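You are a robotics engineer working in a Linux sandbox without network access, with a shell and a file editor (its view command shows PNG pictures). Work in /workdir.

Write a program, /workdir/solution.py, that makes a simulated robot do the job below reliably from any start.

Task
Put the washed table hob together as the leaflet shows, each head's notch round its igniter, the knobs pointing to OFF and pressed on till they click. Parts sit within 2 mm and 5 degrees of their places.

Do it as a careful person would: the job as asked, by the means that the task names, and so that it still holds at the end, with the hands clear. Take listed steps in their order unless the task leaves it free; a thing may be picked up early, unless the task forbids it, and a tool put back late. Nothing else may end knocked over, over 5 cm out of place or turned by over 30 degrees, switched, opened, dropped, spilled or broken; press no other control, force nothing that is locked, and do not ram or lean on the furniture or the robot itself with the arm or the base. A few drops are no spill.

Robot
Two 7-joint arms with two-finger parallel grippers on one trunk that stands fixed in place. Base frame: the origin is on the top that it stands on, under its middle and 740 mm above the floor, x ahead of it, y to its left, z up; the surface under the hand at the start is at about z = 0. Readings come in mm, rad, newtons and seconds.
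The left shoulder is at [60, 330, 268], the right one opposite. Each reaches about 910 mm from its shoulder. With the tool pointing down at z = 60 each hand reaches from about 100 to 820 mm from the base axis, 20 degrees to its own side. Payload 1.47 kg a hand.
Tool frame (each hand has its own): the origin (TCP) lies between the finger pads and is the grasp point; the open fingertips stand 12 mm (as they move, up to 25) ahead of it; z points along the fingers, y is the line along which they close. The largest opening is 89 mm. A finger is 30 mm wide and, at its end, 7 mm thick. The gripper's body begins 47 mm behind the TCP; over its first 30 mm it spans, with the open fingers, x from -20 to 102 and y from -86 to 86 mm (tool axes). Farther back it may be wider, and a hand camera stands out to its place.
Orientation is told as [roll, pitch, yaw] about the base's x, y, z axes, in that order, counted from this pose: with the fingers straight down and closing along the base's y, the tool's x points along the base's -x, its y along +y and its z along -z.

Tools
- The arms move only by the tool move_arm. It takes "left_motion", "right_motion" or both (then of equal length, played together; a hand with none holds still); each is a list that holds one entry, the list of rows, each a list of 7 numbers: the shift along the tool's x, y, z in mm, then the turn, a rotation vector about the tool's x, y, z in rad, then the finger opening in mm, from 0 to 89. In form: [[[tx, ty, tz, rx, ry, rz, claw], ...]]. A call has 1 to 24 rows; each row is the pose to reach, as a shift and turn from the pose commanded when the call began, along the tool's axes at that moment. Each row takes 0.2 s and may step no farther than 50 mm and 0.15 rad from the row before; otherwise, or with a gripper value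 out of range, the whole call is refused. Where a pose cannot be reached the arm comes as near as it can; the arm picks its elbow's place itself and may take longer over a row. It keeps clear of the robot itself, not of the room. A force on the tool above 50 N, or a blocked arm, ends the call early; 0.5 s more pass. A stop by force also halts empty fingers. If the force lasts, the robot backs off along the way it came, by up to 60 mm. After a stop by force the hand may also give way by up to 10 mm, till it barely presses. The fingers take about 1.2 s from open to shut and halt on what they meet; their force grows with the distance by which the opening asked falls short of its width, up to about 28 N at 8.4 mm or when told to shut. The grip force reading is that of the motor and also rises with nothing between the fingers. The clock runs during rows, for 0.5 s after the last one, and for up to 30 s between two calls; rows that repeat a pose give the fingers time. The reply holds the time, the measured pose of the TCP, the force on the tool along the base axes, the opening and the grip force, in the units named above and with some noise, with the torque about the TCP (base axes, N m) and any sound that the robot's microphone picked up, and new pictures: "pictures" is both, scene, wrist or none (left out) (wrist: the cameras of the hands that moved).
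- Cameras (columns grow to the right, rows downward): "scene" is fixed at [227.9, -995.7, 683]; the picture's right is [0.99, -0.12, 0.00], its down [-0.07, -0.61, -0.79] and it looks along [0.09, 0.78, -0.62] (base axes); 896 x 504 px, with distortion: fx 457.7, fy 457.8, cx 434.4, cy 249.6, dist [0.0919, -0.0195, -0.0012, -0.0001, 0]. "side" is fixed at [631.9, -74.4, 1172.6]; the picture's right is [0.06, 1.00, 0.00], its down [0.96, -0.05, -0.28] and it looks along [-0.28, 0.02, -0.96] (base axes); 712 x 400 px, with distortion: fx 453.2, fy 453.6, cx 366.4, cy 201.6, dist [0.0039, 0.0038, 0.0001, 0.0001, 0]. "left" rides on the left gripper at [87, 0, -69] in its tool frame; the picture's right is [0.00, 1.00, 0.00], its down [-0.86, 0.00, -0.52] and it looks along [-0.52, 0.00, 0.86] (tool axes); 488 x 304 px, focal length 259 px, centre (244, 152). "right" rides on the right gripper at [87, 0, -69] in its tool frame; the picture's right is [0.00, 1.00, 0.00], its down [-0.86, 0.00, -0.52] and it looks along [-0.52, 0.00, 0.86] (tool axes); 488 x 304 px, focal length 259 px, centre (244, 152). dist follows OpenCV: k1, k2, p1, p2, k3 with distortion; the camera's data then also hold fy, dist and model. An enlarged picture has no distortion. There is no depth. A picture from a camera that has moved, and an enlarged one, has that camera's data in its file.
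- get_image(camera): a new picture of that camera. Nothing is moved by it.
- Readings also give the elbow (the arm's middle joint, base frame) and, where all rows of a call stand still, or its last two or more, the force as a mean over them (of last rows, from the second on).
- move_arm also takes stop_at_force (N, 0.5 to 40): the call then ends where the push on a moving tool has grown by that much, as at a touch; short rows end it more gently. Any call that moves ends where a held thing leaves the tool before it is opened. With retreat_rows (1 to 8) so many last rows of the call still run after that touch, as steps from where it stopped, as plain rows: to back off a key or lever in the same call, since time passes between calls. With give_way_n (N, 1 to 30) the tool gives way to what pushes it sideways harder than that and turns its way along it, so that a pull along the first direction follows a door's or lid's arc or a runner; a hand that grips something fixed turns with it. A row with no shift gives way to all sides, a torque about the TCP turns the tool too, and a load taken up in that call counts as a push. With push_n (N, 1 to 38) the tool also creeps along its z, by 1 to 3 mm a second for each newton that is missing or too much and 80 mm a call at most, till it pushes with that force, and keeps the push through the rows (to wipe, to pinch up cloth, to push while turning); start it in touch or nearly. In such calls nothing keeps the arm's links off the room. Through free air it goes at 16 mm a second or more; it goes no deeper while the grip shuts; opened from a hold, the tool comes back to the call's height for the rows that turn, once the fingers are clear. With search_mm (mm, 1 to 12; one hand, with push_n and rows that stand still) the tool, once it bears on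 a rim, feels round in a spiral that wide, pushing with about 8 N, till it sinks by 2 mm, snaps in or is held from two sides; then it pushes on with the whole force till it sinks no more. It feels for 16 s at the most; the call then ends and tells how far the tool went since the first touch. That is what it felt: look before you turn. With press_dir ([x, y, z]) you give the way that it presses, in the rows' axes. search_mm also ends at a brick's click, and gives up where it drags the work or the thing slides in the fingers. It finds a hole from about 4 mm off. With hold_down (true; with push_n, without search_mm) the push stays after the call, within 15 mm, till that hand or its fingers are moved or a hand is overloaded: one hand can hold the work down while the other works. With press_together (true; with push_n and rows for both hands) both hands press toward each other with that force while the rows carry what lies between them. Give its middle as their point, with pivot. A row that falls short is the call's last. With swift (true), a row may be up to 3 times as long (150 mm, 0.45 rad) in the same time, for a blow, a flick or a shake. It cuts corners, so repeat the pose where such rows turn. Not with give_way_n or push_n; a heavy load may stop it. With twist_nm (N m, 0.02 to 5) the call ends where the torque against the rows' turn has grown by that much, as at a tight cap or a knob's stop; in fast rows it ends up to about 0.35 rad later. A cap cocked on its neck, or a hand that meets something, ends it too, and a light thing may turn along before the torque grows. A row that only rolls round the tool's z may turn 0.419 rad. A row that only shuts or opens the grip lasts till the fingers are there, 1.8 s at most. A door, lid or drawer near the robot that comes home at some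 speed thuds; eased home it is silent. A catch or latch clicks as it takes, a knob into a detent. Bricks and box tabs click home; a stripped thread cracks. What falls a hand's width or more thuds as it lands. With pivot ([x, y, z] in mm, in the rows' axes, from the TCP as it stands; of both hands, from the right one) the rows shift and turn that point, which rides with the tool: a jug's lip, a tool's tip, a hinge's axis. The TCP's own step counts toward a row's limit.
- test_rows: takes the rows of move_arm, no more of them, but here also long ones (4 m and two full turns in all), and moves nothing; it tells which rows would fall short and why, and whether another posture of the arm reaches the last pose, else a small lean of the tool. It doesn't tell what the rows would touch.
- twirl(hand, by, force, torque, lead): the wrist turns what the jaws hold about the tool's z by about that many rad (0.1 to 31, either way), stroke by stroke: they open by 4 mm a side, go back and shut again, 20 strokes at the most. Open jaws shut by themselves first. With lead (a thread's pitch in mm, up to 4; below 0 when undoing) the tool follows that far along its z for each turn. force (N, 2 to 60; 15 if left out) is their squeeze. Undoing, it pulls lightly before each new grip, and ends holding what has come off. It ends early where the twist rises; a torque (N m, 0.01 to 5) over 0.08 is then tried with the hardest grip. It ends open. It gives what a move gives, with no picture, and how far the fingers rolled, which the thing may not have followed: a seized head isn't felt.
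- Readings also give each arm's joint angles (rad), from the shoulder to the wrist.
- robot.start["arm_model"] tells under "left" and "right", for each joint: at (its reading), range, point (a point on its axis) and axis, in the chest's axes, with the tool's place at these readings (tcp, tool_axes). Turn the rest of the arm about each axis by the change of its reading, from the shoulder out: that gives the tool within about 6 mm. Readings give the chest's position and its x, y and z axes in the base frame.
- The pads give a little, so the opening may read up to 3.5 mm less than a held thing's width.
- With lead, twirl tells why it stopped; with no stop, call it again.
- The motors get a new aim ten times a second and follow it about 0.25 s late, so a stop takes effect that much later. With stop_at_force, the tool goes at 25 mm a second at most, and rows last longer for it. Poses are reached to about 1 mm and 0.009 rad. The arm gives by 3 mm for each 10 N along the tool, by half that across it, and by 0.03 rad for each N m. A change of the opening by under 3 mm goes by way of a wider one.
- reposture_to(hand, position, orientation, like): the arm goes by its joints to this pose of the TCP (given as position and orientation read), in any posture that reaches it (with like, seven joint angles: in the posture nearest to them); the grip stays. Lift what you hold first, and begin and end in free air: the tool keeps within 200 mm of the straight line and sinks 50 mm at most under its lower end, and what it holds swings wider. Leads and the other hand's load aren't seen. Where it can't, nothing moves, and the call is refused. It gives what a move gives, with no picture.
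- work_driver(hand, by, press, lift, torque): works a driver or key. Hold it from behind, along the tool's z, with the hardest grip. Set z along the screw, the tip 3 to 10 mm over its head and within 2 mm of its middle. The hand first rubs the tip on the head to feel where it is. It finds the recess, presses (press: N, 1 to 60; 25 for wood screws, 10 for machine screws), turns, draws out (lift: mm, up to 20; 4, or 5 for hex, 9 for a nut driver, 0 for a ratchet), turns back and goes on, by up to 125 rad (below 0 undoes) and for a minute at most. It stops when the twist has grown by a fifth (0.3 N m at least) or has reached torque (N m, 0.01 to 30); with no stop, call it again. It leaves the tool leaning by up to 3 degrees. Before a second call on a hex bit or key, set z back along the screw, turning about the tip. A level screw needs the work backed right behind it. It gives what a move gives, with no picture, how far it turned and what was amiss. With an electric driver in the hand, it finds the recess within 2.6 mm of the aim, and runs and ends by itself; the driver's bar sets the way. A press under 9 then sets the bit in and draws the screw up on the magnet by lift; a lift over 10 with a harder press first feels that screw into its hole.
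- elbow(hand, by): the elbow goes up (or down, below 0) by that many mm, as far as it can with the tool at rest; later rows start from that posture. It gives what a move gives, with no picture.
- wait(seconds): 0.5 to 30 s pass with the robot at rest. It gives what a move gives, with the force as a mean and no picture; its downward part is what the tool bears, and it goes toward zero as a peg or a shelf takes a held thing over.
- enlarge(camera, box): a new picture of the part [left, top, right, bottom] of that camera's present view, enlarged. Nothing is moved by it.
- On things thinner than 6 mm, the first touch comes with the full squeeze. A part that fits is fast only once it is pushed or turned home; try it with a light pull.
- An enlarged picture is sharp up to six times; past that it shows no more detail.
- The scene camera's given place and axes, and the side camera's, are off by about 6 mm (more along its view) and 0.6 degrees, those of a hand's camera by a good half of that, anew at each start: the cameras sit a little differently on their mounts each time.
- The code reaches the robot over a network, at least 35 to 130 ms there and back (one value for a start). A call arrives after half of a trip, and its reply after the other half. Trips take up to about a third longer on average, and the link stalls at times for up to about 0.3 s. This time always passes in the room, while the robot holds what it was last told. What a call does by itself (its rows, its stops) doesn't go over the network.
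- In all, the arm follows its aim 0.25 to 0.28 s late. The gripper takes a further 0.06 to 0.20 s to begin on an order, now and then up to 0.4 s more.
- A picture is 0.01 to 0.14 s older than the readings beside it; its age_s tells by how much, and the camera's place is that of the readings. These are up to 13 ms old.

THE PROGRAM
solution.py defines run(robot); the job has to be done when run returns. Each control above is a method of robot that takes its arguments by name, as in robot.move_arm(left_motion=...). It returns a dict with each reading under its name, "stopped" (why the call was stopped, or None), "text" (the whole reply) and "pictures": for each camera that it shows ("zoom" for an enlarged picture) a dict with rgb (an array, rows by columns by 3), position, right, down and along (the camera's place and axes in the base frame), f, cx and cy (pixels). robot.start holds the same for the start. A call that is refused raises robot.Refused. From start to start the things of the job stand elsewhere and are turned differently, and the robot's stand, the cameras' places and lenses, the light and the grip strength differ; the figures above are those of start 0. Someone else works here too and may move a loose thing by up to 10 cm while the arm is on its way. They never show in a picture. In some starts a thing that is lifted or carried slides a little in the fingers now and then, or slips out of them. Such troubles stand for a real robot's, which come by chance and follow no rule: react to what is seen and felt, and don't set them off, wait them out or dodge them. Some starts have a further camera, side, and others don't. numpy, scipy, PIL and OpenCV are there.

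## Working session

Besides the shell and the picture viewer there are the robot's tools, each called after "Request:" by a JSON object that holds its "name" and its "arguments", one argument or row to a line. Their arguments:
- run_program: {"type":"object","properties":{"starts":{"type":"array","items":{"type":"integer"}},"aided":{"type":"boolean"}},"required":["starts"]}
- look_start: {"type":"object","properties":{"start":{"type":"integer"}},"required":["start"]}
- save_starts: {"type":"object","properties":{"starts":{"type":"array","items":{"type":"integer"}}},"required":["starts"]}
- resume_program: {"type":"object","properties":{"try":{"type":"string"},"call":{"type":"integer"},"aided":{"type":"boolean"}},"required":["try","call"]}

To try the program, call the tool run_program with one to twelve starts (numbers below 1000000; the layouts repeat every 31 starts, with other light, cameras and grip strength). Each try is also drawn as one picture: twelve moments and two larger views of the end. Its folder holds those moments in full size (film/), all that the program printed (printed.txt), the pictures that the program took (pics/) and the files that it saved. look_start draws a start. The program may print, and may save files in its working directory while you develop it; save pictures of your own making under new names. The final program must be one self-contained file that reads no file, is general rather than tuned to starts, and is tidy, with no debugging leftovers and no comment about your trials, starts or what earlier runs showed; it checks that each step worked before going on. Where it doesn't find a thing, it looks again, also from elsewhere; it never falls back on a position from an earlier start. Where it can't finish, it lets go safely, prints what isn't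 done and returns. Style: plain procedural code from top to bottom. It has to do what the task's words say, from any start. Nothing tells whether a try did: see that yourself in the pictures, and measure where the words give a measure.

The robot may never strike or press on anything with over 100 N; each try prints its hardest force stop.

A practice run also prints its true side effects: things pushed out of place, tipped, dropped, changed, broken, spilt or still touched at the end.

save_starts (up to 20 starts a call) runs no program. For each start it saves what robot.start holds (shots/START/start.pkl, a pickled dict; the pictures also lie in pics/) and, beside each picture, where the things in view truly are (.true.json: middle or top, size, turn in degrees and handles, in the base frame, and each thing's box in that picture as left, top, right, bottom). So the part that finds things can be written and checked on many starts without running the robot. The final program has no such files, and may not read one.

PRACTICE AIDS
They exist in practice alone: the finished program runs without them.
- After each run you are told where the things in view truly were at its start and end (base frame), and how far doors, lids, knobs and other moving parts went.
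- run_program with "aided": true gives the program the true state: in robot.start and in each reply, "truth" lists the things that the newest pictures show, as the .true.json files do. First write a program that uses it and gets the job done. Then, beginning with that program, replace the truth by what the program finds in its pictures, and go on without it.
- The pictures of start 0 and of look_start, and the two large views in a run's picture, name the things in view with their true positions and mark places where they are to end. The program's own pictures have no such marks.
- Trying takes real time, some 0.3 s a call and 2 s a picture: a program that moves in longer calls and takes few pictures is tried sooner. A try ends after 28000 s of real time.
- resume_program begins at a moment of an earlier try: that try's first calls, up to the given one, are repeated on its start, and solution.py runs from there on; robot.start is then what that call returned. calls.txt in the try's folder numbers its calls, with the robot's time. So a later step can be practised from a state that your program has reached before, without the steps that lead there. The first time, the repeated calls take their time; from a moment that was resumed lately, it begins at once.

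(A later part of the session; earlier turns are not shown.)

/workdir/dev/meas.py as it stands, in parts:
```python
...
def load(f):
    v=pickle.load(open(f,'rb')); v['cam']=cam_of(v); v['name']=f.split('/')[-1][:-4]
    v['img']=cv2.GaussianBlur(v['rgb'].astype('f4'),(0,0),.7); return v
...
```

```bash
cd /workdir; cut -c1-260 runs/012_start0/log.txt
```

```text
  40.2    no route left (33.0,638.8,360.0 y-85.0 t0.0) (167.3,-109.0,180.7 y-10.0 t0.0) left hand would fall short: row 14, 15, 16, 17, 18, 19, 20, 21, 22 (row 14: joint 7 at its end (1 is at the shoulder); short by 13.0 mm and 1.082 rad; another p
  40.2    no route left (33.0,638.8,360.0 y-85.0 t0.0) (170.0,-123.3,180.7 y30.0 t0.0) left hand would fall short: row 16, 17, 18, 19, 20, 21, 22 (row 16: joint 7 at its end (1 is at the shoulder); short by 16.0 mm and 1.414 rad; another posture o
  40.2    no route left (33.0,638.8,360.0 y-85.0 t0.0) (174.4,-96.4,180.7 y-50.0 t0.0) left hand would fall short: row 12, 13, 14, 15, 16, 17, 18, 19, 20, 21, 22 (row 12: joint 7 at its end (1 is at the shoulder); short by 9.0 mm and 0.82 rad; ano
  40.2    no route left (33.0,638.8,360.0 y-85.0 t0.0) (181.2,-132.4,180.7 y70.0 t0.0) left hand would fall short: row 20, 21, 22, 23 (row 20: the arm would meet the robot's body; short by 21.0 mm and 1.937 rad; no clear posture reaches the last p
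  40.2    no route left (33.0,638.8,360.0 y-85.0 t0.0) (365.2,-142.9,180.7 y90.0 t0.0) left hand would fall short: row 23, 24 (row 23: joint 7 at its end (1 is at the shoulder); short by 20.0 mm and 1.902 rad; another posture of the arm reaches th
  60.9 adjust ['left'] 4 q0.70 (276.8,-84.9,0.0 y-2.0 t0.0) [-0.8 2.5 -5.2 |-0.2 0.1 0.3]
  86.4 adjust ['right'] 4 q0.94 (276.4,-84.5,0.0 y-1.9 t0.0) [-1.3 -2.1 -0.1 |0.1 -0.3 -0.4]
  86.4 adjust ['left', 'right'] 16 q0.83 (276.5,-84.5,0.0 y-1.8 t0.0) [-0.5 2.6 -5.1 |-0.2 0.0 0.1] [-1.6 -1.4 -0.2 |0.3 -0.2 -0.5]
  86.4 survey True hob (276.5,-84.5,0.0 y-1.8 t0.0) leaflet (652.0,-228.0,0.0 y6.0 t0.0) Ldish(256,234) Sdish(213,-298) Lhead(222,-600) Shead(428,360) Lring(327,388) Sring(275,-445) Lcap(526,-576) Scap(215,366) Lsupport(418,-390) Ssupport(443,187) knob(612,-52
  86.4 == Ldish (256.2,234.0,-0.0 y-0.0 t0.0)
  86.4    unreachable right (197.0,234.0,28.7 y-90.0 t0.0) right hand would fall short: row 3, 4, 5 (row 3: the arm would meet the other arm; short by 11.0 mm and 0.017 rad; another posture of the arm reaches the last pose)
  86.4    unreachable right (199.0,249.3,28.7 y-105.0 t0.0) right hand would fall short: row 3, 4, 5, 6, 7, 8 (row 3: the arm would meet the other arm; short by 13.0 mm and 0.035 rad; another posture of the arm reaches the last pose)
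  86.4  plan right final cost0.1 w4 (313.4,218.7,28.7 y-105.0 t0.0) roll190-> (242.8,-83.0,90.7 y-121.8 t0.0) roll185
 100.7   standing s031.pkl q0.92 (255.5,232.4,-0.0 y-0.6 t0.0) vs guess [-0.8 -1.6 -0.0 |0.0 -0.0 -0.6]
 109.3   pick True w 4.7
 112.4   held s033.pkl q0.79 w 4.7 slide(tool) [2.8 0.9 -0.0 |-0.7 0.4 -0.0]
 118.8   lowered short 0.2 xy err [0.6 0.8] F [-0.3 -0.8  0.9] w 4.7
 122.3   seated s034.pkl q0.81 (191.9,-50.9,62.0 y-16.8 t0.1) vs guess [-0.9 0.6 0.0 |0.1 0.0 -0.0]
 122.3 == Sdish (212.9,-298.3,-0.0 y0.0 t0.0)
 129.6    unreachable left (263.1,-298.3,28.7 y90.0 t0.0) left hand would fall short: row 10, 11, 12, 13, 14, 15, 16 (row 10: joint 7 at its end (1 is at the shoulder); short by 71.0 mm and 2.251 rad; another posture of the arm reaches the last pose)
 129.6    unreachable left (261.4,-311.3,28.7 y75.0 t0.0) left hand would fall short: row 10, 11, 12, 13, 14, 15, 16 (row 10: joint 7 at its end (1 is at the shoulder); short by 66.0 mm and 2.042 rad; another posture of the arm reaches the last pose)
 129.6    unreachable left (261.4,-285.3,28.7 y105.0 t0.0) left hand would fall short: row 14, 15 (row 14: the arm would meet the robot's body; short by 47.0 mm and 1.833 rad; another posture of the arm reaches the last pose)
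 129.6    unreachable left (256.4,-273.2,28.7 y120.0 t0.0) left hand would fall short: row 14, 15 (row 14: the arm would meet the robot's body; short by 47.0 mm and 1.833 rad; another posture of the arm reaches the last pose)
 129.6  plan right final cost0.9 w4 (261.4,-311.3,28.7 y-105.0 t0.0) roll250-> (412.1,-83.8,90.7 y-121.8 t0.0) roll203
 135.1   standing s035.pkl q0.91 (210.4,-298.9,0.0 y0.0 t0.0) vs guess [-2.5 -0.6 0.0 |0.0 0.0 0.0]
 142.9   pick True w 5.0
 146.2   held s037.pkl q0.94 w 5.0 slide(tool) [-0.3 1.0 -0.0 |-0.5 0.3 -0.0]
 151.7   lowered short 0.6 xy err [0.5 0.2] F [-0.8 -0.4  1.2] w 5.0
 155.2   seated s038.pkl q0.83 (369.1,-56.9,62.0 y-16.8 t0.1) vs guess [-0.4 0.3 0.0 |0.0 0.1 -0.0]
 155.2 == Lhead (221.7,-599.7,-0.0 y-81.8 t0.0)
 155.2  plan right final cost1.3 w56 (221.7,-599.7,31.2 y143.2 t0.0) roll202-> (192.5,-51.8,94.2 y133.2 t0.0) roll69
 160.9   standing s039.pkl q0.85 (220.3,-599.4,0.0 y-81.4 t0.0) vs guess [-0.5 -1.4 0.0 |0.0 -0.0 0.4]
 170.1   pick True w 55.1
 175.3   held s041.pkl q0.91 w 55.1 slide(tool) [-0.1 0.0 -0.0 |-0.2 0.0 -0.5]
 182.6   lowered short 0.0 xy err [ 0.2 -0.5] F [ 0.2 -0.6  0.7] w 55.1
 186.3   seated s042.pkl q0.86 (193.0,-53.0,63.0 y-92.4 t0.7) vs guess [1.2 0.5 0.0 |0.4 -0.6 -0.6]
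 186.3 == Shead (428.2,359.8,0.0 y-144.7 t0.0)
 193.3    unreachable left (428.2,359.8,32.9 y65.3 t0.0) left hand would fall short: row 5, 6, 7, 8, 9, 10, 11 (row 5: joint 2, 7 at its end (1 is at the shoulder); short by 5.0 mm and 0.14 rad; another posture of the arm reaches the last pose)
 193.3    unreachable left (428.2,359.8,32.9 y50.3 t0.0) left hand would fall short: row 9, 10, 11, 12 (row 9: joint 2, 7 at its end (1 is at the shoulder); short by 94.0 mm and 0.175 rad; another posture of the arm reaches the last pose)
 193.3    unreachable left (428.2,359.8,32.9 y80.3 t0.0) left hand would fall short: row 5, 6, 7, 8, 9, 10, 11 (row 5: joint 2, 7 at its end (1 is at the shoulder); short by 10.0 mm and 0.384 rad; another posture of the arm reaches the last pose)
 193.3    unreachable left (428.2,359.8,32.9 y35.3 t0.0) left hand would fall short: row 9, 10, 11, 12 (row 9: joint 2, 7 at its end (1 is at the shoulder); short by 26.0 mm and 0.052 rad; another posture of the arm reaches the last pose)
 193.3    unreachable left (427.4,358.0,34.8 y65.3 t10.0) left hand would fall short: row 5, 6, 7, 8, 9 (row 5: joint 7 at its end (1 is at the shoulder); short by 7.0 mm and 0.227 rad; another posture of the arm reaches the last pose)
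 193.3    unreachable left (426.9,358.3,34.8 y50.3 t10.0) left hand would fall short: row 7, 9, 10, 11, 12 (row 7: joint 7 at its end (1 is at the shoulder); short by 29.0 mm and 0.017 rad; another posture of the arm reaches the last pose)
 193.3    unreachable left (427.8,357.9,34.8 y80.3 t10.0) left hand would fall short: row 5, 6, 7, 8, 9 (row 5: joint 2, 7 at its end (1 is at the shoulder); short by 12.0 mm and 0.471 rad; another posture of the arm reaches the last pose)
 193.3    unreachable left (426.6,358.7,34.8 y35.3 t10.0) left hand would fall short: row 9, 10, 11, 12 (row 9: joint 2, 7 at its end (1 is at the shoulder); short by 45.0 mm and 0.105 rad; another posture of the arm reaches the last pose)
 193.3    unreachable left (429.0,361.5,34.8 y65.3 t10.0) left hand would fall short: row 5, 6, 7, 8, 9, 10, 11 (row 5: joint 2, 7 at its end (1 is at the shoulder); short by 3.0 mm and 0.052 rad; another posture of the arm reaches the last pose)
 193.3    unreachable left (429.4,361.3,34.8 y50.3 t10.0) left hand would fall short: row 9, 10, 11, 12 (row 9: joint 2, 7 at its end (1 is at the shoulder); short by 74.0 mm and 0.157 rad; another posture of the arm reaches the last pose)
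 193.3    unreachable left (428.5,361.7,34.8 y80.3 t10.0) left hand would fall short: row 5, 6, 7, 8, 9, 10, 11 (row 5: joint 2, 7 at its end (1 is at the shoulder); short by 8.0 mm and 0.297 rad; another posture of the arm reaches the last pose)
 193.3    unreachable left (429.7,360.9,34.8 y35.3 t10.0) left hand would fall short: row 9, 10, 11, 12 (row 9: joint 2, 7 at its end (1 is at the shoulder); short by 11.0 mm and 0.017 rad; another posture of the arm reaches the last pose)
 193.3    unreachable left (425.9,357.0,35.9 y50.3 t19.0) left hand would fall short: row 5, 6, 7, 8, 9, 10, 11, 12 (row 5: joint 2, 7 at its end (1 is at the shoulder); short by 3.0 mm and 0.105 rad; another posture of the arm reaches the last pose)
 193.3    unreachable left (426.4,359.1,34.8 y20.3 t10.0) left hand would fall short: row 10, 11, 12 (row 10: joint 2, 7 at its end (1 is at the shoulder); short by 154.0 mm and 0.332 rad; another posture of the arm reaches the last pose)
 193.3    unreachable left (425.2,357.7,35.9 y35.3 t19.0) left hand would fall short: row 9, 10, 11, 12 (row 9: joint 2, 7 at its end (1 is at the shoulder); short by 67.0 mm and 0.14 rad; another posture of the arm reaches the last pose)
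 193.3    unreachable left (429.7,363.1,35.9 y65.3 t19.0) left hand would fall short: row 6, 7, 8, 9, 10, 11 (row 6: joint 7 at its end (1 is at the shoulder); short by 61.0 mm and 0.0 rad; another posture of the arm reaches the last pose)
 193.3  plan left RELAY cost1.3 w45 (428.2,359.8,32.9 y125.3 t0.0) roll121-> (445.0,350.0,32.9 y-90.0 t0.0) roll267
 199.6   standing s043.pkl q0.74 (427.9,358.3,0.0 y-144.5 t0.0) vs guess [1.0 1.0 0.0 |0.0 0.0 0.2]
 210.7   pick True w 44.3
 215.7   held s045.pkl q0.90 w 44.3 slide(tool) [-0.2 0.3 -0.0 |0.1 -0.6 -0.3]
 221.2   lowered short 0.5 xy err [ 0.2 -0.2] F [0.2 0.2 0.7] w 44.3
 224.5   standing s046.pkl q0.80 (445.0,350.0,-0.0 y-0.6 t0.0) vs guess [-0.0 -0.0 -0.0 |0.0 -0.0 -0.6]
 224.5    unreachable left (445.0,350.0,32.9 y179.4 t0.0) left hand would fall short: row 8, 9 (row 8: the arm would meet the robot's body; short by 48.0 mm and 1.693 rad; another posture of the arm reaches the last pose)
 224.5  plan left final cost1.1 w45 (445.0,350.0,32.9 y-165.6 t0.0) roll191-> (369.4,-57.4,95.9 y103.2 t0.0) roll155
 227.7   standing s047.pkl q0.86 (445.3,349.2,-0.0 y-0.5 t0.0) vs guess [0.3 -0.7 -0.0 |0.0 -0.0 0.1]
 236.0   pick True w 44.6
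 240.1   held s049.pkl q0.88 w 44.6 slide(tool) [1.5 -0.3 -0.0 |0.1 1.0 -3.6]
 247.3   lowered short 1.5 xy err [ 0.  -1.1] F [ 0.2 -2.6 -0.2] w 44.6
 250.6   seated s050.pkl q0.78 (369.6,-57.7,64.9 y-91.7 t0.4) vs guess [0.3 0.2 1.9 |0.4 0.2 0.0]
 250.6  plan left final cost1.0 w45 (369.4,-57.8,97.8 y118.3 t0.4) roll170-> (369.4,-57.4,95.9 y118.2 t0.0) roll170
 252.6   seated s051.pkl q0.84 (370.2,-58.0,64.9 y-92.2 t0.4) vs guess [0.3 0.6 -0.0 |-0.3 -0.7 -0.5]
 262.9   pick True w 44.4
 263.9   held s053.pkl q0.87 w 44.4 slide(tool) [0.4 0.4 -0.0 |0.1 -0.6 -0.4]
 271.4   lowered short 1.6 xy err [ 0.3 -1.1] F [-0.4 -1.1  0. ] w 44.4
 274.9   seated s054.pkl q0.82 (369.0,-57.3,63.0 y-91.9 t0.5) vs guess [-0.0 -0.4 0.0 |0.1 -0.5 -0.1]
 274.9 == Lring (327.1,387.7,-0.0 y0.0 t0.0)
 274.9  plan left final cost0.1 w54 (327.1,387.7,24.3 y-180.0 t0.0) roll168-> (192.5,-51.8,106.3 y103.2 t0.0) roll174
 280.2   standing s055.pkl q0.76 (326.9,386.9,-0.0 y-0.5 t0.0) vs guess [-0.1 -0.8 -0.0 |0.0 0.0 -0.5]
 291.1   pick False w 71.8
 291.1  plan left final cost0.1 w54 (326.9,386.9,24.3 y-150.0 t0.0) roll198-> (192.5,-51.8,106.3 y118.2 t0.0) roll189
 293.3   standing s056.pkl q0.02 None vs guess [-4.7 17.7 0.0 |0.0 -0.0 0.0]
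 295.3   look_for True near [327. 387.  -0.] (300.9,456.4,-0.0 y-1.2 t0.0)
 295.3  plan left final cost0.2 w54 (300.9,456.4,24.3 y-121.2 t0.0) roll211-> (192.5,-51.8,106.3 y133.2 t0.0) roll204
 298.8   standing s058.pkl q0.87 (301.0,456.6,-0.0 y-0.9 t0.0) vs guess [0.0 0.3 -0.0 |-0.0 0.0 0.4]
 307.9   pick True w 53.3
 313.2   held s060.pkl q0.83 w 52.9 slide(tool) [0.4 -0.1 -0.0 |0.1 -0.4 -0.0]
 318.6   lowered short 0.4 xy err [ 0.9 -1.1] F [-0.3  0.2  0.7] w 52.9
 322.1   seated s061.pkl q0.75 (192.4,-51.4,80.3 y-106.8 t1.8) vs guess [-0.4 -0.3 -1.7 |-1.6 0.6 0.0]
 322.1 == Sring (274.7,-445.4,-0.0 y-0.0 t0.0)
 331.2  plan right final cost0.4 w43 (274.7,-445.4,25.8 y150.0 t0.0) roll178-> (369.4,-57.4,107.8 y-136.8 t0.0) roll182
 334.9   standing s062.pkl q0.98 (274.0,-444.5,0.0 y0.0 t0.0) vs guess [-0.7 0.9 0.0 |0.0 0.0 0.0]
 344.1   pick True w 42.8
 348.4   held s064.pkl q0.91 w 42.8 slide(tool) [-0.3 -0.2 -0.0 |-0.0 -0.1 -0.0]
 355.6   lowered short -0.2 xy err [0.6 0.1] F [-0.8 -0.3 -0.1] w 42.8
 359.2   seated s065.pkl q0.92 (369.9,-57.1,82.0 y73.2 t0.4) vs guess [0.4 -0.4 0.0 |0.3 0.3 -0.0]
 359.2 == Lcap (525.8,-575.9,0.0 y0.0 t0.0)
 359.2  plan right final cost0.1 w56 (525.8,-575.9,28.3 y165.0 t0.0) roll193-> (192.5,-51.8,116.3 y-106.8 t0.0) roll189
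 364.5   standing s066.pkl q0.94 (524.8,-575.4,-0.0 y-0.5 t0.0) vs guess [-1.0 0.5 -0.0 |-0.0 0.0 -0.5]
 373.0   pick True w 55.4
 379.8   held s068.pkl q0.98 w 55.4 slide(tool) [-0.4 0.2 0.0 |0.1 -0.2 -0.0]
 387.2   lowered short 0.2 xy err [ 0.6 -0.4] F [-0.3  0.9 -2. ] w 55.4
 390.8   seated s069.pkl q0.94 (193.1,-52.2,88.0 y88.2 t0.6) vs guess [-0.4 -0.6 0.0 |0.3 0.6 -0.0]
 390.8 == Scap (214.7,365.5,-0.0 y0.0 t0.0)
 390.8    unreachable right (214.2,363.6,31.8 y-105.0 t10.0) right hand would fall short: row 4 (row 4: the arm would meet the robot's body; short by 6.0 mm and 0.0 rad; another posture of the arm reaches the last pose)
 390.8    unreachable right (214.7,363.6,31.8 y-90.0 t10.0) right hand would fall short: row 4 (row 4: the arm would meet the robot's body; short by 16.0 mm and 0.0 rad; another posture of the arm reaches the last pose)
 390.8    unreachable right (215.2,363.6,31.8 y-75.0 t10.0) right hand would fall short: row 4 (row 4: the arm would meet the other arm; short by 27.0 mm and 0.0 rad; another posture of the arm reaches the last pose)
 390.8  plan right final cost0.9 w45 (215.6,363.8,31.8 y-60.0 t10.0) roll225-> (368.4,-59.0,119.8 y-121.8 t10.0) roll199
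 394.9   standing s070.pkl q0.94 (213.7,364.6,0.0 y0.0 t0.0) vs guess [-1.0 -0.9 0.0 |-0.0 -0.0 0.0]
 404.0   pick True w 45.0
 408.5   held s072.pkl q0.98 w 45.0 slide(tool) [-0.6 -0.6 -0.1 |-0.1 -0.3 -0.0]
 414.3   lowered short 0.1 xy err [0.2 0.5] F [-0.7  0.2  0.7] w 45.0
 417.8   seated s073.pkl q0.87 (369.0,-56.9,88.0 y-61.8 t1.8) vs guess [-0.6 -0.1 0.0 |-1.6 0.8 0.0]
 417.8 == Lsupport (417.7,-390.2,-0.0 y35.6 t0.0)
 417.8  plan right final cost0.2 w38 (417.7,-390.2,69.3 y-144.4 t0.0) roll225-> (192.5,-51.8,131.3 y-91.8 t0.0) roll204
 421.1   standing s074.pkl q0.76 (416.2,-389.7,0.0 y35.7 t0.0) vs guess [-1.0 1.3 0.0 |-0.0 -0.0 0.1]
 431.0   pick True w 38.1
 435.0   held s076.pkl q0.82 w 38.1 slide(tool) [0.2 0.8 0.0 |-0.0 0.0 -0.0]
 441.5   lowered short 0.1 xy err [ 1.  -0.1] F [ 1.3  0.7 -2.1] w 38.1
 445.0   seated s077.pkl q0.80 (193.4,-51.1,62.0 y88.0 t0.4) vs guess [0.8 -0.9 0.0 |0.0 -0.4 -0.2]
 445.0 == Ssupport (442.5,187.0,-0.0 y-26.8 t0.0)
 445.0  plan right final cost0.2 w38 (442.5,187.0,69.3 y-116.8 t0.0) roll190-> (369.4,-57.4,131.3 y-91.8 t0.0) roll227
 448.6   standing s078.pkl q0.81 (441.7,185.4,0.0 y-26.6 t0.0) vs guess [0.0 -1.8 0.0 |0.0 -0.0 0.2]
 458.4   pick True w 38.0
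 461.4   held s080.pkl q0.78 w 38.0 slide(tool) [0.1 0.1 -0.0 |0.0 0.2 -0.2]
 468.0   lowered short 0.3 xy err [1.1 0.1] F [ 0.5 -0.3 -2.4] w 38.0
 471.5   seated s081.pkl q0.74 (370.7,-56.9,62.0 y-2.1 t0.2) vs guess [1.3 0.5 0.0 |0.1 -0.2 -0.3]
 471.5 == knob (612.4,-525.0,-0.0 y-102.0 t0.0)
 471.5    unreachable right (612.4,-525.0,40.1 y78.0 t0.0) right hand would fall short: row 5, 6, 7, 8, 13 (row 5: joint 7 at its end (1 is at the shoulder); short by 19.0 mm and 1.065 rad; another posture of the arm reaches the last pose)
 471.5    unreachable right (612.4,-525.0,40.1 y78.0 t0.0) right hand would fall short: row 5, 6, 7, 8 (row 5: joint 7 at its end (1 is at the shoulder); short by 19.0 mm and 1.065 rad; another posture of the arm reaches the last pose)
 471.5    unreachable right (612.4,-525.0,26.6 y78.0 t0.0) right hand would fall short: row 5, 6, 7, 8, 13 (row 5: joint 7 at its end (1 is at the shoulder); short by 19.0 mm and 1.065 rad; another posture of the arm reaches the last pose)
 471.5    unreachable right (612.4,-525.0,26.6 y63.0 t0.0) right hand would fall short: row 5, 6, 7, 8, 13 (row 5: joint 7 at its end (1 is at the shoulder); short by 20.0 mm and 0.785 rad; another posture of the arm reaches the last pose)
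 471.5    unreachable right (612.4,-525.0,26.6 y78.0 t0.0) right hand would fall short: row 5, 6, 7, 8 (row 5: joint 7 at its end (1 is at the shoulder); short by 19.0 mm and 1.065 rad; another posture of the arm reaches the last pose)
 471.5    unreachable right (612.4,-525.0,26.6 y63.0 t0.0) right hand would fall short: row 5, 6, 7, 8 (row 5: joint 7 at its end (1 is at the shoulder); short by 20.0 mm and 0.785 rad; another posture of the arm reaches the last pose)
 471.5  plan right final cost3.7 w35 (612.4,-525.0,26.6 y93.0 t0.0) roll112-> (188.8,-168.8,91.6 y-76.8 t0.0) roll232
 479.5   standing s082.pkl q0.77 (614.1,-527.4,-0.0 y-127.1 t0.0) vs guess [2.0 2.1 -0.0 |0.0 -0.0 -25.0]
 479.5  plan right final cost0.8 w12 (614.1,-527.4,40.1 y52.9 t0.0) roll73-> (188.8,-168.8,105.1 y-91.8 t0.0) roll217
 482.4   standing s083.pkl q0.78 (614.6,-527.5,0.0 y-128.1 t0.0) vs guess [-0.3 0.4 0.0 |-0.0 -0.0 -1.1]
 490.3   pick True w 11.8
 490.3    no route right (612.8,-528.0,78.2 y51.9 t0.0) (188.8,-168.8,150.1 y-91.8 t0.0) right hand would fall short: row 13, 14, 15, 16 (row 13: the arm would meet the robot's body; short by 18.0 mm and 1.955 rad; another posture of the arm reaches
 505.7    ! right (347.1,-301.1,107.6 y-38.5 t0.2) w 11.8 F [ 0.5 -0.3 -0.5] None {'right hand out of reach, approached as far as the arm can': "row 6 (row 6: the arm would meet the robot's body; short by 4.0 mm and 0.017 rad)"}
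 505.7   lowered short 3.4 xy err [ 158.3 -133.5] F [ 0.5 -0.3 -0.5] w 11.8
 509.2   seated s084.pkl q0.00 None vs guess [0.0 0.0 0.0 |-0.0 -0.0 -158.0]
 509.2    unreachable right (347.1,-302.3,108.5 y-38.7 t0.1) right hand would fall short: row 5, 6, 7, 8, 12, 13, 14 (row 5: joint 2, 7 at its end (1 is at the shoulder); short by 2.0 mm and 1.885 rad; another posture of the arm reaches the last pose)
 509.2    unreachable right (347.1,-302.3,108.5 y-38.7 t0.1) right hand would fall short: row 5, 6, 7, 8, 12, 13, 14 (row 5: joint 2, 7 at its end (1 is at the shoulder); short by 2.0 mm and 1.885 rad; another posture of the arm reaches the last pose)
 509.2  plan right final cost1.1 w12 (347.1,-302.3,108.5 y141.3 t0.1) roll136-> (365.7,-174.3,105.1 y88.2 t0.0) roll61
 516.3   seated s085.pkl q0.06 None vs guess [-0.2 -1.0 0.0 |-1.7 -1.0 -56.0]
 519.3   look_for True near [ 347. -302.   68.] (348.1,-300.4,0.0 y146.3 t0.0)
 519.3  plan right final cost1.3 w12 (348.1,-300.4,40.1 y-33.7 t0.0) roll320-> (188.8,-168.8,105.1 y-91.8 t0.0) roll217
 524.6   standing s087.pkl q0.76 (347.9,-301.1,-0.0 y141.2 t0.0) vs guess [-0.2 0.7 -0.0 |-0.0 -0.0 -5.1]
 524.6  plan right final cost1.0 w12 (347.9,-301.1,40.1 y-38.8 t0.0) roll315-> (188.8,-168.8,105.1 y-91.8 t0.0) roll217
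 526.5   standing s088.pkl q0.80 (348.0,-301.0,-0.0 y141.3 t0.0) vs guess [-0.0 -0.2 -0.0 |-0.0 -0.0 0.1]
 537.4   pick True w 12.2
 540.2   held s090.pkl q0.72 w 12.2 slide(tool) [-0.4 -0.3 2.0 |-0.0 2.8 0.2]
 547.5    ! right (188.6,-167.9,105.5 y-92.1 t2.0) w 12.2 F [ 0.2 -1.1 -0.2] None {'heard': 'snap'}
 547.5   lowered short -1.5 xy err [-0.3 -0.9] F [ 0.2 -1.1 -0.2] w 12.2
 551.0   seated s091.pkl q0.80 (188.8,-168.5,65.0 y88.0 t0.8) vs guess [0.2 0.0 0.0 |-0.1 -0.8 -0.3]
 551.0 == knob (673.9,127.1,0.0 y48.3 t0.0)
 551.0    no route right (188.6,-167.9,185.5 y-91.8 t2.6) (33.0,-638.8,360.0 y85.0 t0.0) right hand would fall short: row 14 (row 14: joint 3, 7 at its end (1 is at the shoulder); short by 18.0 mm and 3.211 rad; another posture of the arm reaches th
 556.9    unreachable left (673.9,127.1,40.1 y48.3 t0.0) left hand would fall short: row 6, 7, 8, 9, 10, 11, 12, 13 (row 6: joint 7 at its end (1 is at the shoulder); short by 26.0 mm and 0.838 rad; another posture of the arm reaches the last pose)
 556.9    unreachable left (673.9,127.1,26.6 y78.3 t0.0) left hand would fall short: row 7, 8, 9, 10, 11, 12 (row 7: joint 7 at its end (1 is at the shoulder); short by 41.0 mm and 1.117 rad; another posture of the arm reaches the last pose)
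 556.9    unreachable left (673.9,127.1,26.6 y63.3 t0.0) left hand would fall short: row 7, 8, 9, 10, 11, 12, 13 (row 7: joint 7 at its end (1 is at the shoulder); short by 32.0 mm and 0.873 rad; another posture of the arm reaches the last pose)
 556.9    unreachable left (673.9,127.1,26.6 y48.3 t0.0) left hand would fall short: row 6, 7, 8, 9, 10, 11, 12, 13 (row 6: joint 7 at its end (1 is at the shoulder); short by 26.0 mm and 0.838 rad; another posture of the arm reaches the last pose)
 556.9    unreachable left (673.9,127.1,26.6 y33.3 t0.0) left hand would fall short: row 6, 7, 8, 9, 10, 11, 12, 13 (row 6: joint 7 at its end (1 is at the shoulder); short by 19.0 mm and 0.628 rad; another posture of the arm reaches the last pose)
 556.9    unreachable left (674.4,129.1,28.5 y78.3 t10.0) left hand would fall short: row 7, 8, 9, 10, 11, 12 (row 7: joint 7 at its end (1 is at the shoulder); short by 41.0 mm and 1.134 rad; another posture of the arm reaches the last pose)
 556.9    unreachable left (673.0,125.2,28.5 y63.3 t10.0) left hand would fall short: row 7, 8, 9, 10, 11, 12 (row 7: joint 7 at its end (1 is at the shoulder); short by 32.0 mm and 0.873 rad; another posture of the arm reaches the last pose)
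 556.9    unreachable left (673.9,127.1,26.6 y18.3 t0.0) left hand would fall short: row 6, 7, 8, 9, 10, 11, 12, 13 (row 6: joint 7 at its end (1 is at the shoulder); short by 13.0 mm and 0.419 rad; another posture of the arm reaches the last pose)
 556.9    unreachable left (673.9,127.1,26.6 y93.3 t0.0) left hand would fall short: row 7, 8, 9, 10, 12, 13 (row 7: joint 7 at its end (1 is at the shoulder); short by 50.0 mm and 1.361 rad; another posture of the arm reaches the last pose)
 556.9    unreachable left (672.5,125.5,28.5 y48.3 t10.0) left hand would fall short: row 6, 7, 8, 9, 10, 11, 12, 13 (row 6: joint 7 at its end (1 is at the shoulder); short by 26.0 mm and 0.82 rad; another posture of the arm reaches the last pose)
 556.9    unreachable left (672.2,125.9,28.5 y33.3 t10.0) left hand would fall short: row 6, 7, 8, 9, 10, 11, 12, 13 (row 6: joint 7 at its end (1 is at the shoulder); short by 20.0 mm and 0.611 rad; another posture of the arm reaches the last pose)
 556.9    unreachable left (671.9,126.4,28.5 y18.3 t10.0) left hand would fall short: row 6, 7, 8, 9, 10, 11, 12, 13 (row 6: joint 7 at its end (1 is at the shoulder); short by 13.0 mm and 0.401 rad; another posture of the arm reaches the last pose)
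 556.9  plan right final cost4.3 w35 (672.2,123.5,29.5 y-116.7 t19.0) roll210-> (366.6,-178.1,94.5 y-76.8 t19.0) roll271
 569.5   standing s092.pkl q0.79 (675.5,127.7,-0.0 y58.6 t0.0) vs guess [1.5 -0.7 -0.0 |-0.0 -0.0 10.3]
 584.2    unreachable left (675.5,127.7,40.1 y58.6 t0.0) left hand would fall short: row 6, 7, 8, 9, 10, 11, 12, 13 (row 6: joint 7 at its end (1 is at the shoulder); short by 31.0 mm and 0.977 rad; another posture of the arm reaches the last pose)
 584.2  plan left final cost3.0 w12 (675.5,127.7,40.1 y-121.4 t0.0) roll257-> (365.7,-174.3,105.1 y-91.8 t0.0) roll327
 594.0   standing s093.pkl q0.71 (675.4,127.7,-0.0 y58.4 t0.0) vs guess [-0.1 0.0 -0.0 |-0.0 -0.0 -0.2]
 602.0   pick True w 11.9
 602.0    no route left (675.4,127.7,80.1 y-121.6 t0.0) (365.7,-174.3,150.1 y-91.8 t0.0) left hand would fall short: row 5, 6, 7, 8, 9, 10, 11, 12, 13, 14, 15, 16, 17 (row 5: joint 1 at its end (1 is at the shoulder); short by 30.0 mm and 0.035 rad;
 617.9    ! left (420.5,-119.2,115.3 y-97.9 t0.3) w 11.9 F [-0.5 -0.6 -0.5] None {'left hand out of reach, approached as far as the arm can': 'row 7 (row 7: joint 1 at its end (1 is at the shoulder); short by 8.0 mm and 0.0 rad)'}
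 617.9   lowered short 11.0 xy err [55.1 54.9] F [-0.5 -0.6 -0.5] w 11.9
 621.9    ! left (421.5,-118.9,135.5 y-97.4 t0.3) w 29.7 F [ 0.  -0.6 -0.6] None {'left hand out of reach, approached as far as the arm can': 'row 1 (row 1: joint 1 at its end (1 is at the shoulder); short by 29.0 mm and 0.0 rad)'}
 621.9   seated s094.pkl q0.00 None vs guess [3.6 -9.3 -1.3 |-3.0 12.5 62.4]
 621.9    unreachable left (422.2,-121.1,104.5 y127.2 t10.0) left hand would fall short: row 2, 3, 4, 5, 6, 7, 8 (row 2: joint 1 at its end (1 is at the shoulder); short by 12.0 mm and 0.593 rad; another posture of the arm reaches the last pose)
 621.9    unreachable left (420.9,-119.4,102.6 y127.2 t0.1) left hand would fall short: row 1, 2, 3, 4, 5, 6, 7, 8 (row 1: joint 1 at its end (1 is at the shoulder); short by 44.0 mm and 0.332 rad; another posture of the arm reaches the last pose)
 633.0  plan right final cost4.9 w35 (422.2,-121.1,104.5 y127.2 t10.0) roll103-> (367.2,-175.8,93.5 y133.2 t10.0) roll113
 640.1   seated s095.pkl q0.48 (419.2,-116.3,72.0 y-138.8 t2.3) vs guess [2.8 2.0 -4.0 |-2.8 -1.2 138.9]
 640.1  plan None
 640.1  plan None
 640.1  plan None
 640.1  plan None
 640.1  plan None
 640.1  plan None
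 640.1  plan None
 677.2 END noroute: noroute: noroute: noroute: noroute: relay:Shead Shead:3picks search:Lring Lring:2picks noroute:knob search:knob knob:2picks noroute:knob noroute:knob knob:1picks:FAILED
```

```bash
cd /workdir; cut -c1-300 runs/012_start3/log.txt | head -40; grep -n '!' runs/012_start3/log.txt | cut -c1-300 | head -20
```

```text
   0.0    no route right (446.3,-122.5,271.4 y-0.0 t0.0) (33.0,-638.8,360.0 y85.0 t0.0) right hand would fall short: row 13, 14, 15, 16, 17, 18, 19 (row 13: joint 7 at its end (1 is at the shoulder); short by 28.0 mm and 2.985 rad; another posture 
   0.0    no route right (446.3,-122.5,271.4 y-0.0 t0.0) (215.0,-598.5,360.0 y120.0 t0.0) right hand would fall short: row 13, 14, 15, 16, 17 (row 13: joint 7 at its end (1 is at the shoulder); short by 21.0 mm and 2.653 rad; another posture of the a
   5.5    no route right (446.3,-122.5,271.4 y-0.0 t0.0) (33.0,-638.8,360.0 y85.0 t0.0) right hand would fall short: row 13, 14, 15, 16, 17, 18, 19 (row 13: joint 7 at its end (1 is at the shoulder); short by 28.0 mm and 2.985 rad; another posture 
   5.5    no route right (446.3,-122.5,271.4 y-0.0 t0.0) (215.0,-598.5,360.0 y120.0 t0.0) right hand would fall short: row 13, 14, 15, 16, 17 (row 13: joint 7 at its end (1 is at the shoulder); short by 21.0 mm and 2.653 rad; another posture of the a
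   9.6    no route right (446.3,-122.5,271.4 y-0.0 t0.0) (33.0,-638.8,360.0 y85.0 t0.0) right hand would fall short: row 13, 14, 15, 16, 17, 18, 19 (row 13: joint 7 at its end (1 is at the shoulder); short by 28.0 mm and 2.985 rad; another posture 
   9.6    no route right (446.3,-122.5,271.4 y-0.0 t0.0) (215.0,-598.5,360.0 y120.0 t0.0) right hand would fall short: row 13, 14, 15, 16, 17 (row 13: joint 7 at its end (1 is at the shoulder); short by 21.0 mm and 2.653 rad; another posture of the a
  32.1    no route left (30.1,640.5,359.6 y-85.0 t0.0) (155.0,69.3,180.5 y-0.0 t0.0) left hand would fall short: row 13, 14, 15, 16, 17, 18, 19 (row 13: joint 2, 7 at its end (1 is at the shoulder); short by 8.0 mm and 0.698 rad; another posture
  32.1    no route left (30.1,640.5,359.6 y-85.0 t0.0) (159.9,55.5,180.5 y40.0 t0.0) left hand would fall short: row 12, 13, 14, 15, 16 (row 12: the arm would meet the robot's body; short by 17.0 mm and 1.414 rad; another posture of the arm reac
  32.1    no route left (30.1,640.5,359.6 y-85.0 t0.0) (160.1,82.9,180.5 y-40.0 t0.0) left hand would fall short: row 12, 13, 14, 15, 17, 18, 19, 20, 21 (row 12: the arm would meet the robot's body; short by 5.0 mm and 0.506 rad; another posture 
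  32.1    no route left (30.1,640.5,359.6 y-85.0 t0.0) (172.5,48.2,180.5 y80.0 t0.0) left hand would fall short: row 14, 15 (row 14: the arm would meet the robot's body; short by 20.0 mm and 1.658 rad; another posture of the arm reaches the last
  50.8 adjust ['left'] 4 q0.77 (256.4,107.7,0.0 y1.3 t0.0) [-1.1 4.4 -1.8 |-0.1 0.1 0.1]
  77.0 adjust ['right'] 4 q0.78 (256.5,107.7,0.0 y1.4 t0.0) [2.6 1.8 -2.4 |-0.4 -0.4 -0.2]
  77.0 adjust ['left', 'right'] 16 q0.78 (256.5,107.8,0.0 y1.4 t0.0) [-0.1 5.1 -2.0 |0.2 -0.2 -0.0] [2.2 1.6 -2.6 |-0.5 -0.3 -0.1]
  77.0 survey True hob (256.5,107.8,0.0 y1.4 t0.0) leaflet (640.0,108.0,0.0 y0.0 t0.0) Ldish(207,451) Sdish(245,-225) Lhead(143,-88) Shead(193,574) Lring(381,495) Sring(81,-244) Lcap(316,-387) Scap(471,335) Lsupport(486,-233) Ssupport(566,584) knob(514,422) knob(538,-378)
  77.0 == Ldish (206.7,450.5,-0.0 y0.3 t0.0)
  77.0    no route right (328.6,85.5,181.2 y-10.0 t0.0) (33.0,-638.8,360.0 y85.0 t0.0) right hand would fall short: row 14, 15, 16, 17, 18, 19, 20, 21 (row 14: joint 7 at its end (1 is at the shoulder); short by 30.0 mm and 2.845 rad; another post
  77.0    no route right (328.6,85.5,181.2 y-10.0 t0.0) (215.0,-598.5,360.0 y120.0 t0.0) right hand would fall short: row 13, 14, 15, 16, 17 (row 13: joint 7 at its end (1 is at the shoulder); short by 25.0 mm and 2.513 rad; another posture of the a
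  77.0  plan left final cost0.5 w4 (264.0,435.5,28.7 y-104.7 t0.0) roll228-> (120.2,104.8,90.7 y121.4 t0.0) roll196
  77.0    no route right (328.6,85.5,181.2 y-10.0 t0.0) (33.0,-638.8,360.0 y85.0 t0.0) right hand would fall short: row 14, 15, 16, 17, 18, 19, 20, 21 (row 14: joint 7 at its end (1 is at the shoulder); short by 30.0 mm and 2.845 rad; another post
  77.0    no route right (328.6,85.5,181.2 y-10.0 t0.0) (215.0,-598.5,360.0 y120.0 t0.0) right hand would fall short: row 13, 14, 15, 16, 17 (row 13: joint 7 at its end (1 is at the shoulder); short by 25.0 mm and 2.513 rad; another posture of the a
  96.0   standing s031.pkl q0.81 (205.2,445.9,-0.0 y0.5 t0.0) vs guess [-1.6 -4.7 -0.0 |0.0 0.0 0.2]
 106.6   pick True w 4.5
 106.6    no route right (328.6,85.5,181.2 y-10.0 t0.0) (33.0,-638.8,360.0 y85.0 t0.0) right hand would fall short: row 14, 15, 16, 17, 18, 19, 20, 21 (row 14: joint 7 at its end (1 is at the shoulder); short by 30.0 mm and 2.845 rad; another post
 106.6    no route right (328.6,85.5,181.2 y-10.0 t0.0) (215.0,-598.5,360.0 y120.0 t0.0) right hand would fall short: row 13, 14, 15, 16, 17 (row 13: joint 7 at its end (1 is at the shoulder); short by 25.0 mm and 2.513 rad; another posture of the a
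 111.3    ! left (205.8,160.7,123.2 y162.0 t6.6) w 4.5 F [-2.8 -0.2 -1.6] stopped in row 16 (right hand): the force on the tool passed its limit at 52 N (the readings are from after th {}
 111.3    no route left (205.8,160.7,123.2 y162.0 t6.6) (120.2,104.8,135.7 y121.4 t0.0) every row is in reach
 119.6   lowered short -0.1 xy err [ 0.8 -1. ] F [-1.1  0.6 -0.6] w 4.5
 123.5   seated s032.pkl q0.77 (171.9,135.4,62.0 y-133.6 t0.4) vs guess [-0.6 1.0 0.0 |0.1 0.4 -0.0]
 123.5 == Sdish (245.0,-225.1,-0.0 y-0.0 t0.0)
 123.5    no route right (328.6,85.5,181.2 y-10.0 t0.0) (33.0,-638.8,360.0 y85.0 t0.0) right hand would fall short: row 14, 15, 16, 17, 18, 19, 20, 21 (row 14: joint 7 at its end (1 is at the shoulder); short by 31.0 mm and 2.915 rad; another post
 123.5    no route right (328.6,85.5,181.2 y-10.0 t0.0) (215.0,-598.5,360.0 y120.0 t0.0) right hand would fall short: row 13, 14, 15, 16, 17 (row 13: joint 7 at its end (1 is at the shoulder); short by 26.0 mm and 2.583 rad; another posture of the a
 123.5    unreachable left (288.5,-200.0,28.7 y120.0 t0.0) left hand would fall short: row 2, 3, 6, 7, 8, 9 (row 2: the arm would meet the robot's body; short by 60.0 mm and 0.0 rad; another posture of the arm reaches the last pose)
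 123.5    no route right (328.6,85.5,181.2 y-10.0 t0.0) (33.0,-638.8,360.0 y85.0 t0.0) right hand would fall short: row 14, 15, 16, 17, 18, 19, 20, 21 (row 14: joint 7 at its end (1 is at the shoulder); short by 31.0 mm and 2.915 rad; another post
 123.5    no route right (328.6,85.5,181.2 y-10.0 t0.0) (215.0,-598.5,360.0 y120.0 t0.0) right hand would fall short: row 13, 14, 15, 16, 17 (row 13: joint 7 at its end (1 is at the shoulder); short by 26.0 mm and 2.583 rad; another posture of the a
 123.5    unreachable left (201.5,-250.2,28.7 y120.0 t0.0) left hand would fall short: row 2, 3, 4, 5, 6, 7, 8, 9 (row 2: the arm would meet the other arm; short by 46.0 mm and 0.0 rad; no clear posture reaches the last pose from here; it does with the tool t
 123.5    no route right (328.6,85.5,181.2 y-10.0 t0.0) (33.0,-638.8,360.0 y85.0 t0.0) right hand would fall short: row 14, 15, 16, 17, 18, 19, 20, 21 (row 14: joint 7 at its end (1 is at the shoulder); short by 31.0 mm and 2.915 rad; another post
 123.5    no route right (328.6,85.5,181.2 y-10.0 t0.0) (215.0,-598.5,360.0 y120.0 t0.0) right hand would fall short: row 13, 14, 15, 16, 17 (row 13: joint 7 at its end (1 is at the shoulder); short by 26.0 mm and 2.583 rad; another posture of the a
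 123.5    unreachable left (196.5,-238.1,28.7 y105.0 t0.0) left hand would fall short: row 2, 3, 4, 5, 6, 7, 8, 9 (row 2: the arm would meet the other arm; short by 35.0 mm and 0.035 rad; no clear posture reaches the last pose from here; it does with the tool
 123.5    no route right (328.6,85.5,181.2 y-10.0 t0.0) (33.0,-638.8,360.0 y85.0 t0.0) right hand would fall short: row 14, 15, 16, 17, 18, 19, 20, 21 (row 14: joint 7 at its end (1 is at the shoulder); short by 31.0 mm and 2.915 rad; another post
 123.5    no route right (328.6,85.5,181.2 y-10.0 t0.0) (215.0,-598.5,360.0 y120.0 t0.0) right hand would fall short: row 13, 14, 15, 16, 17 (row 13: joint 7 at its end (1 is at the shoulder); short by 26.0 mm and 2.583 rad; another posture of the a
25: 111.3    ! left (205.8,160.7,123.2 y162.0 t6.6) w 4.5 F [-2.8 -0.2 -1.6] stopped in row 16 (right hand): the force on the tool passed its limit at 52 N (the readings are from after th {}
806: 418.5    ! left (222.2,145.6,202.8 y137.4 t7.3) w 22.9 F [ 0.2 -0.9  0.9] stopped in row 7 (right hand): the force on the tool passed its limit at 73 N (the readings are from after the {}
808: 419.8    ! left (243.3,162.8,211.5 y138.8 t11.0) w 22.9 F [-1.3 -0.9 -1.1] stopped in row 3 (right hand): the force on the tool passed its limit at 68 N (the readings are from after the {}
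```

```bash
cd /workdir; for d in runs/012_start*; do stat -c '%y %n' $d/solution.py $d/s001.pkl $d/log.txt $d/film.png; done | cut -c12-19,36-; python3 -c "
import pickle,numpy as np
s=pickle.load(open('shots/0/start.pkl','rb'))
for k,v in s['arm_model']['left'].items(): print(k,v)
print(s['arm_model']['right']['joints'] if 'joints' in s['arm_model']['right'] else '')
"; grep -v -e 'no route' -e unreachable runs/012_start7/log.txt | cut -c1-220 | sed -n 14,60p
```

```text
21:52:17 runs/012_start0/solution.py
21:52:39 runs/012_start0/s001.pkl
22:12:44 runs/012_start0/log.txt
00:00:00 runs/012_start0/film.png
21:52:16 runs/012_start1/solution.py
21:52:25 runs/012_start1/s001.pkl
22:04:19 runs/012_start1/log.txt
00:00:00 runs/012_start1/film.png
21:52:17 runs/012_start3/solution.py
21:52:43 runs/012_start3/s001.pkl
23:33:18 runs/012_start3/log.txt
00:00:00 runs/012_start3/film.png
21:52:16 runs/012_start7/solution.py
21:52:25 runs/012_start7/s001.pkl
22:04:41 runs/012_start7/log.txt
00:00:00 runs/012_start7/film.png
at [1.06884, -0.42115, -0.40561, 2.16316, -0.16528, 1.37165, -2.41327]
range [[-3.05433, 3.05433], [-2.02458, 2.05949], [-3.05433, 3.05433], [-0.05236, 3.15905], [-3.05433, 3.05433], [-1.65806, 3.10669], [-3.05433, 3.05433]]
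point [[60.0, 330.0, 0.0], [60.0, 330.0, 0.0], [2.4, 435.0, 267.4], [41.7, 406.4, 287.2], [312.0, 182.4, 294.3], [312.0, 182.4, 294.3], [368.7, 131.8, 197.3]]
axis [[0.0, 0.0, -1.0], [0.8766, 0.4812, 0.0], [0.1967, -0.3584, -0.9126], [0.6323, 0.7578, -0.1613], [-0.7315, 0.6525, 0.1979], [0.6656, 0.7463, 0.0], [0.0, 0.0, 1.0]]
slides [False, False, False, False, False, False, False]
tcp [368.7, 131.8, 47.5]
tool_axes [[-1.0, 0.0, 0.0001], [0.0, 1.0, 0.0], [0.0, 0.0, -1.0]]

 132.1   standing s035.pkl q0.93 (126.8,-540.4,-0.0 y1.2 t0.0) vs guess [-2.7 -0.9 0.0 |0.0 -0.0 1.2]
 141.9   pick True w 4.6
 145.8   held s037.pkl q0.90 w 4.6 slide(tool) [-1.2 1.6 -0.0 |0.1 -0.1 0.0]
 153.4   lowered short -0.4 xy err [0.6 0.8] F [-1.3  0.4  2.7] w 4.6
 157.4   seated s038.pkl q0.82 (363.1,-341.0,62.0 y75.0 t0.4) vs guess [1.1 0.1 0.0 |0.4 -0.1 0.0]
 157.4 == Lhead (423.7,-697.5,-0.0 y-48.3 t0.0)
 157.4  plan right final cost1.3 w56 (423.7,-697.5,31.2 y116.7 t0.0) roll162-> (363.0,-165.0,94.2 y-15.0 t0.0) roll316
 161.0   standing s039.pkl q0.92 (423.4,-698.2,-0.0 y-48.7 t0.0) vs guess [0.3 -0.7 -0.0 |0.0 -0.0 -0.4]
 172.4   pick True w 55.9
 184.6   lowered short -4.2 xy err [  30.7 -268.1] F [ 0.1 -1.3 -0.6] w 55.6
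 188.2   seated s040.pkl q1.00 (362.7,-168.6,63.0 y-0.0 t0.2) vs guess [0.3 3.6 0.0 |-0.2 -0.3 -180.0]
 192.8  plan left RELAY cost1.1 w56 (361.4,-167.6,96.2 y135.0 t10.0) roll195-> (303.8,1.2,33.2 y135.0 t10.0) roll189
 205.7   seated s041.pkl q0.33 None vs guess [1.8 1.8 -8.4 |-2.6 3.1 176.7]
 221.9   look_for True near [ 363. -169.   63.] (362.1,-164.4,62.0 y-177.9 t0.0)
 228.1  plan left RELAY cost1.6 w56 (361.0,-165.6,95.2 y-132.9 t10.0) roll290-> (304.6,1.6,33.2 y105.0 t10.0) roll156
 241.9   seated s043.pkl q0.31 None vs guess [-1.0 0.5 -9.4 |6.4 -2.7 2.6]
 284.8   look_for True near [ 362. -164.   62.] (359.7,-327.4,62.0 y-102.2 t0.0)
 284.8  plan left final cost1.6 w56 (359.2,-325.8,95.2 y107.8 t10.0) roll173-> (364.4,-164.2,96.2 y30.0 t10.0) roll84
 288.7   seated s048.pkl q0.33 None vs guess [7.2 3.8 0.7 |-13.9 -3.0 -145.0]
 306.8   look_for True near [ 360. -327.   62.] (366.8,-343.0,62.0 y20.7 t0.0)
 306.8  plan right final cost1.1 w56 (366.8,-343.0,93.2 y170.7 t0.0) roll173-> (363.0,-165.0,94.2 y-30.0 t0.0) roll301
 309.4   seated s050.pkl q0.39 None vs guess [8.3 -2.5 -0.6 |-19.0 -7.4 141.2]
 370.2   look_for True near [ 367. -343.   62.] (368.0,-343.5,62.0 y-72.1 t0.0)
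 370.2  plan right RELAY cost0.5 w56 (368.0,-343.5,93.2 y122.9 t0.0) roll125-> (235.0,-525.0,31.2 y-165.0 t0.0) roll243
 380.4   seated s058.pkl q0.25 None vs guess [4.3 -2.5 -7.7 |17.2 2.9 -139.5]
 538.1   look_for False near [ 368. -344.   62.] None
 547.9 END noroute: noroute: noroute: noroute: noroute: noroute:Lhead relay:Lhead search:Lhead relay:Lhead noroute:Lhead search:Lhead search:Lhead search:Lhead relay:Lhead noroute:Lhead search:Lhead Lhead:1picks:FAILED
```

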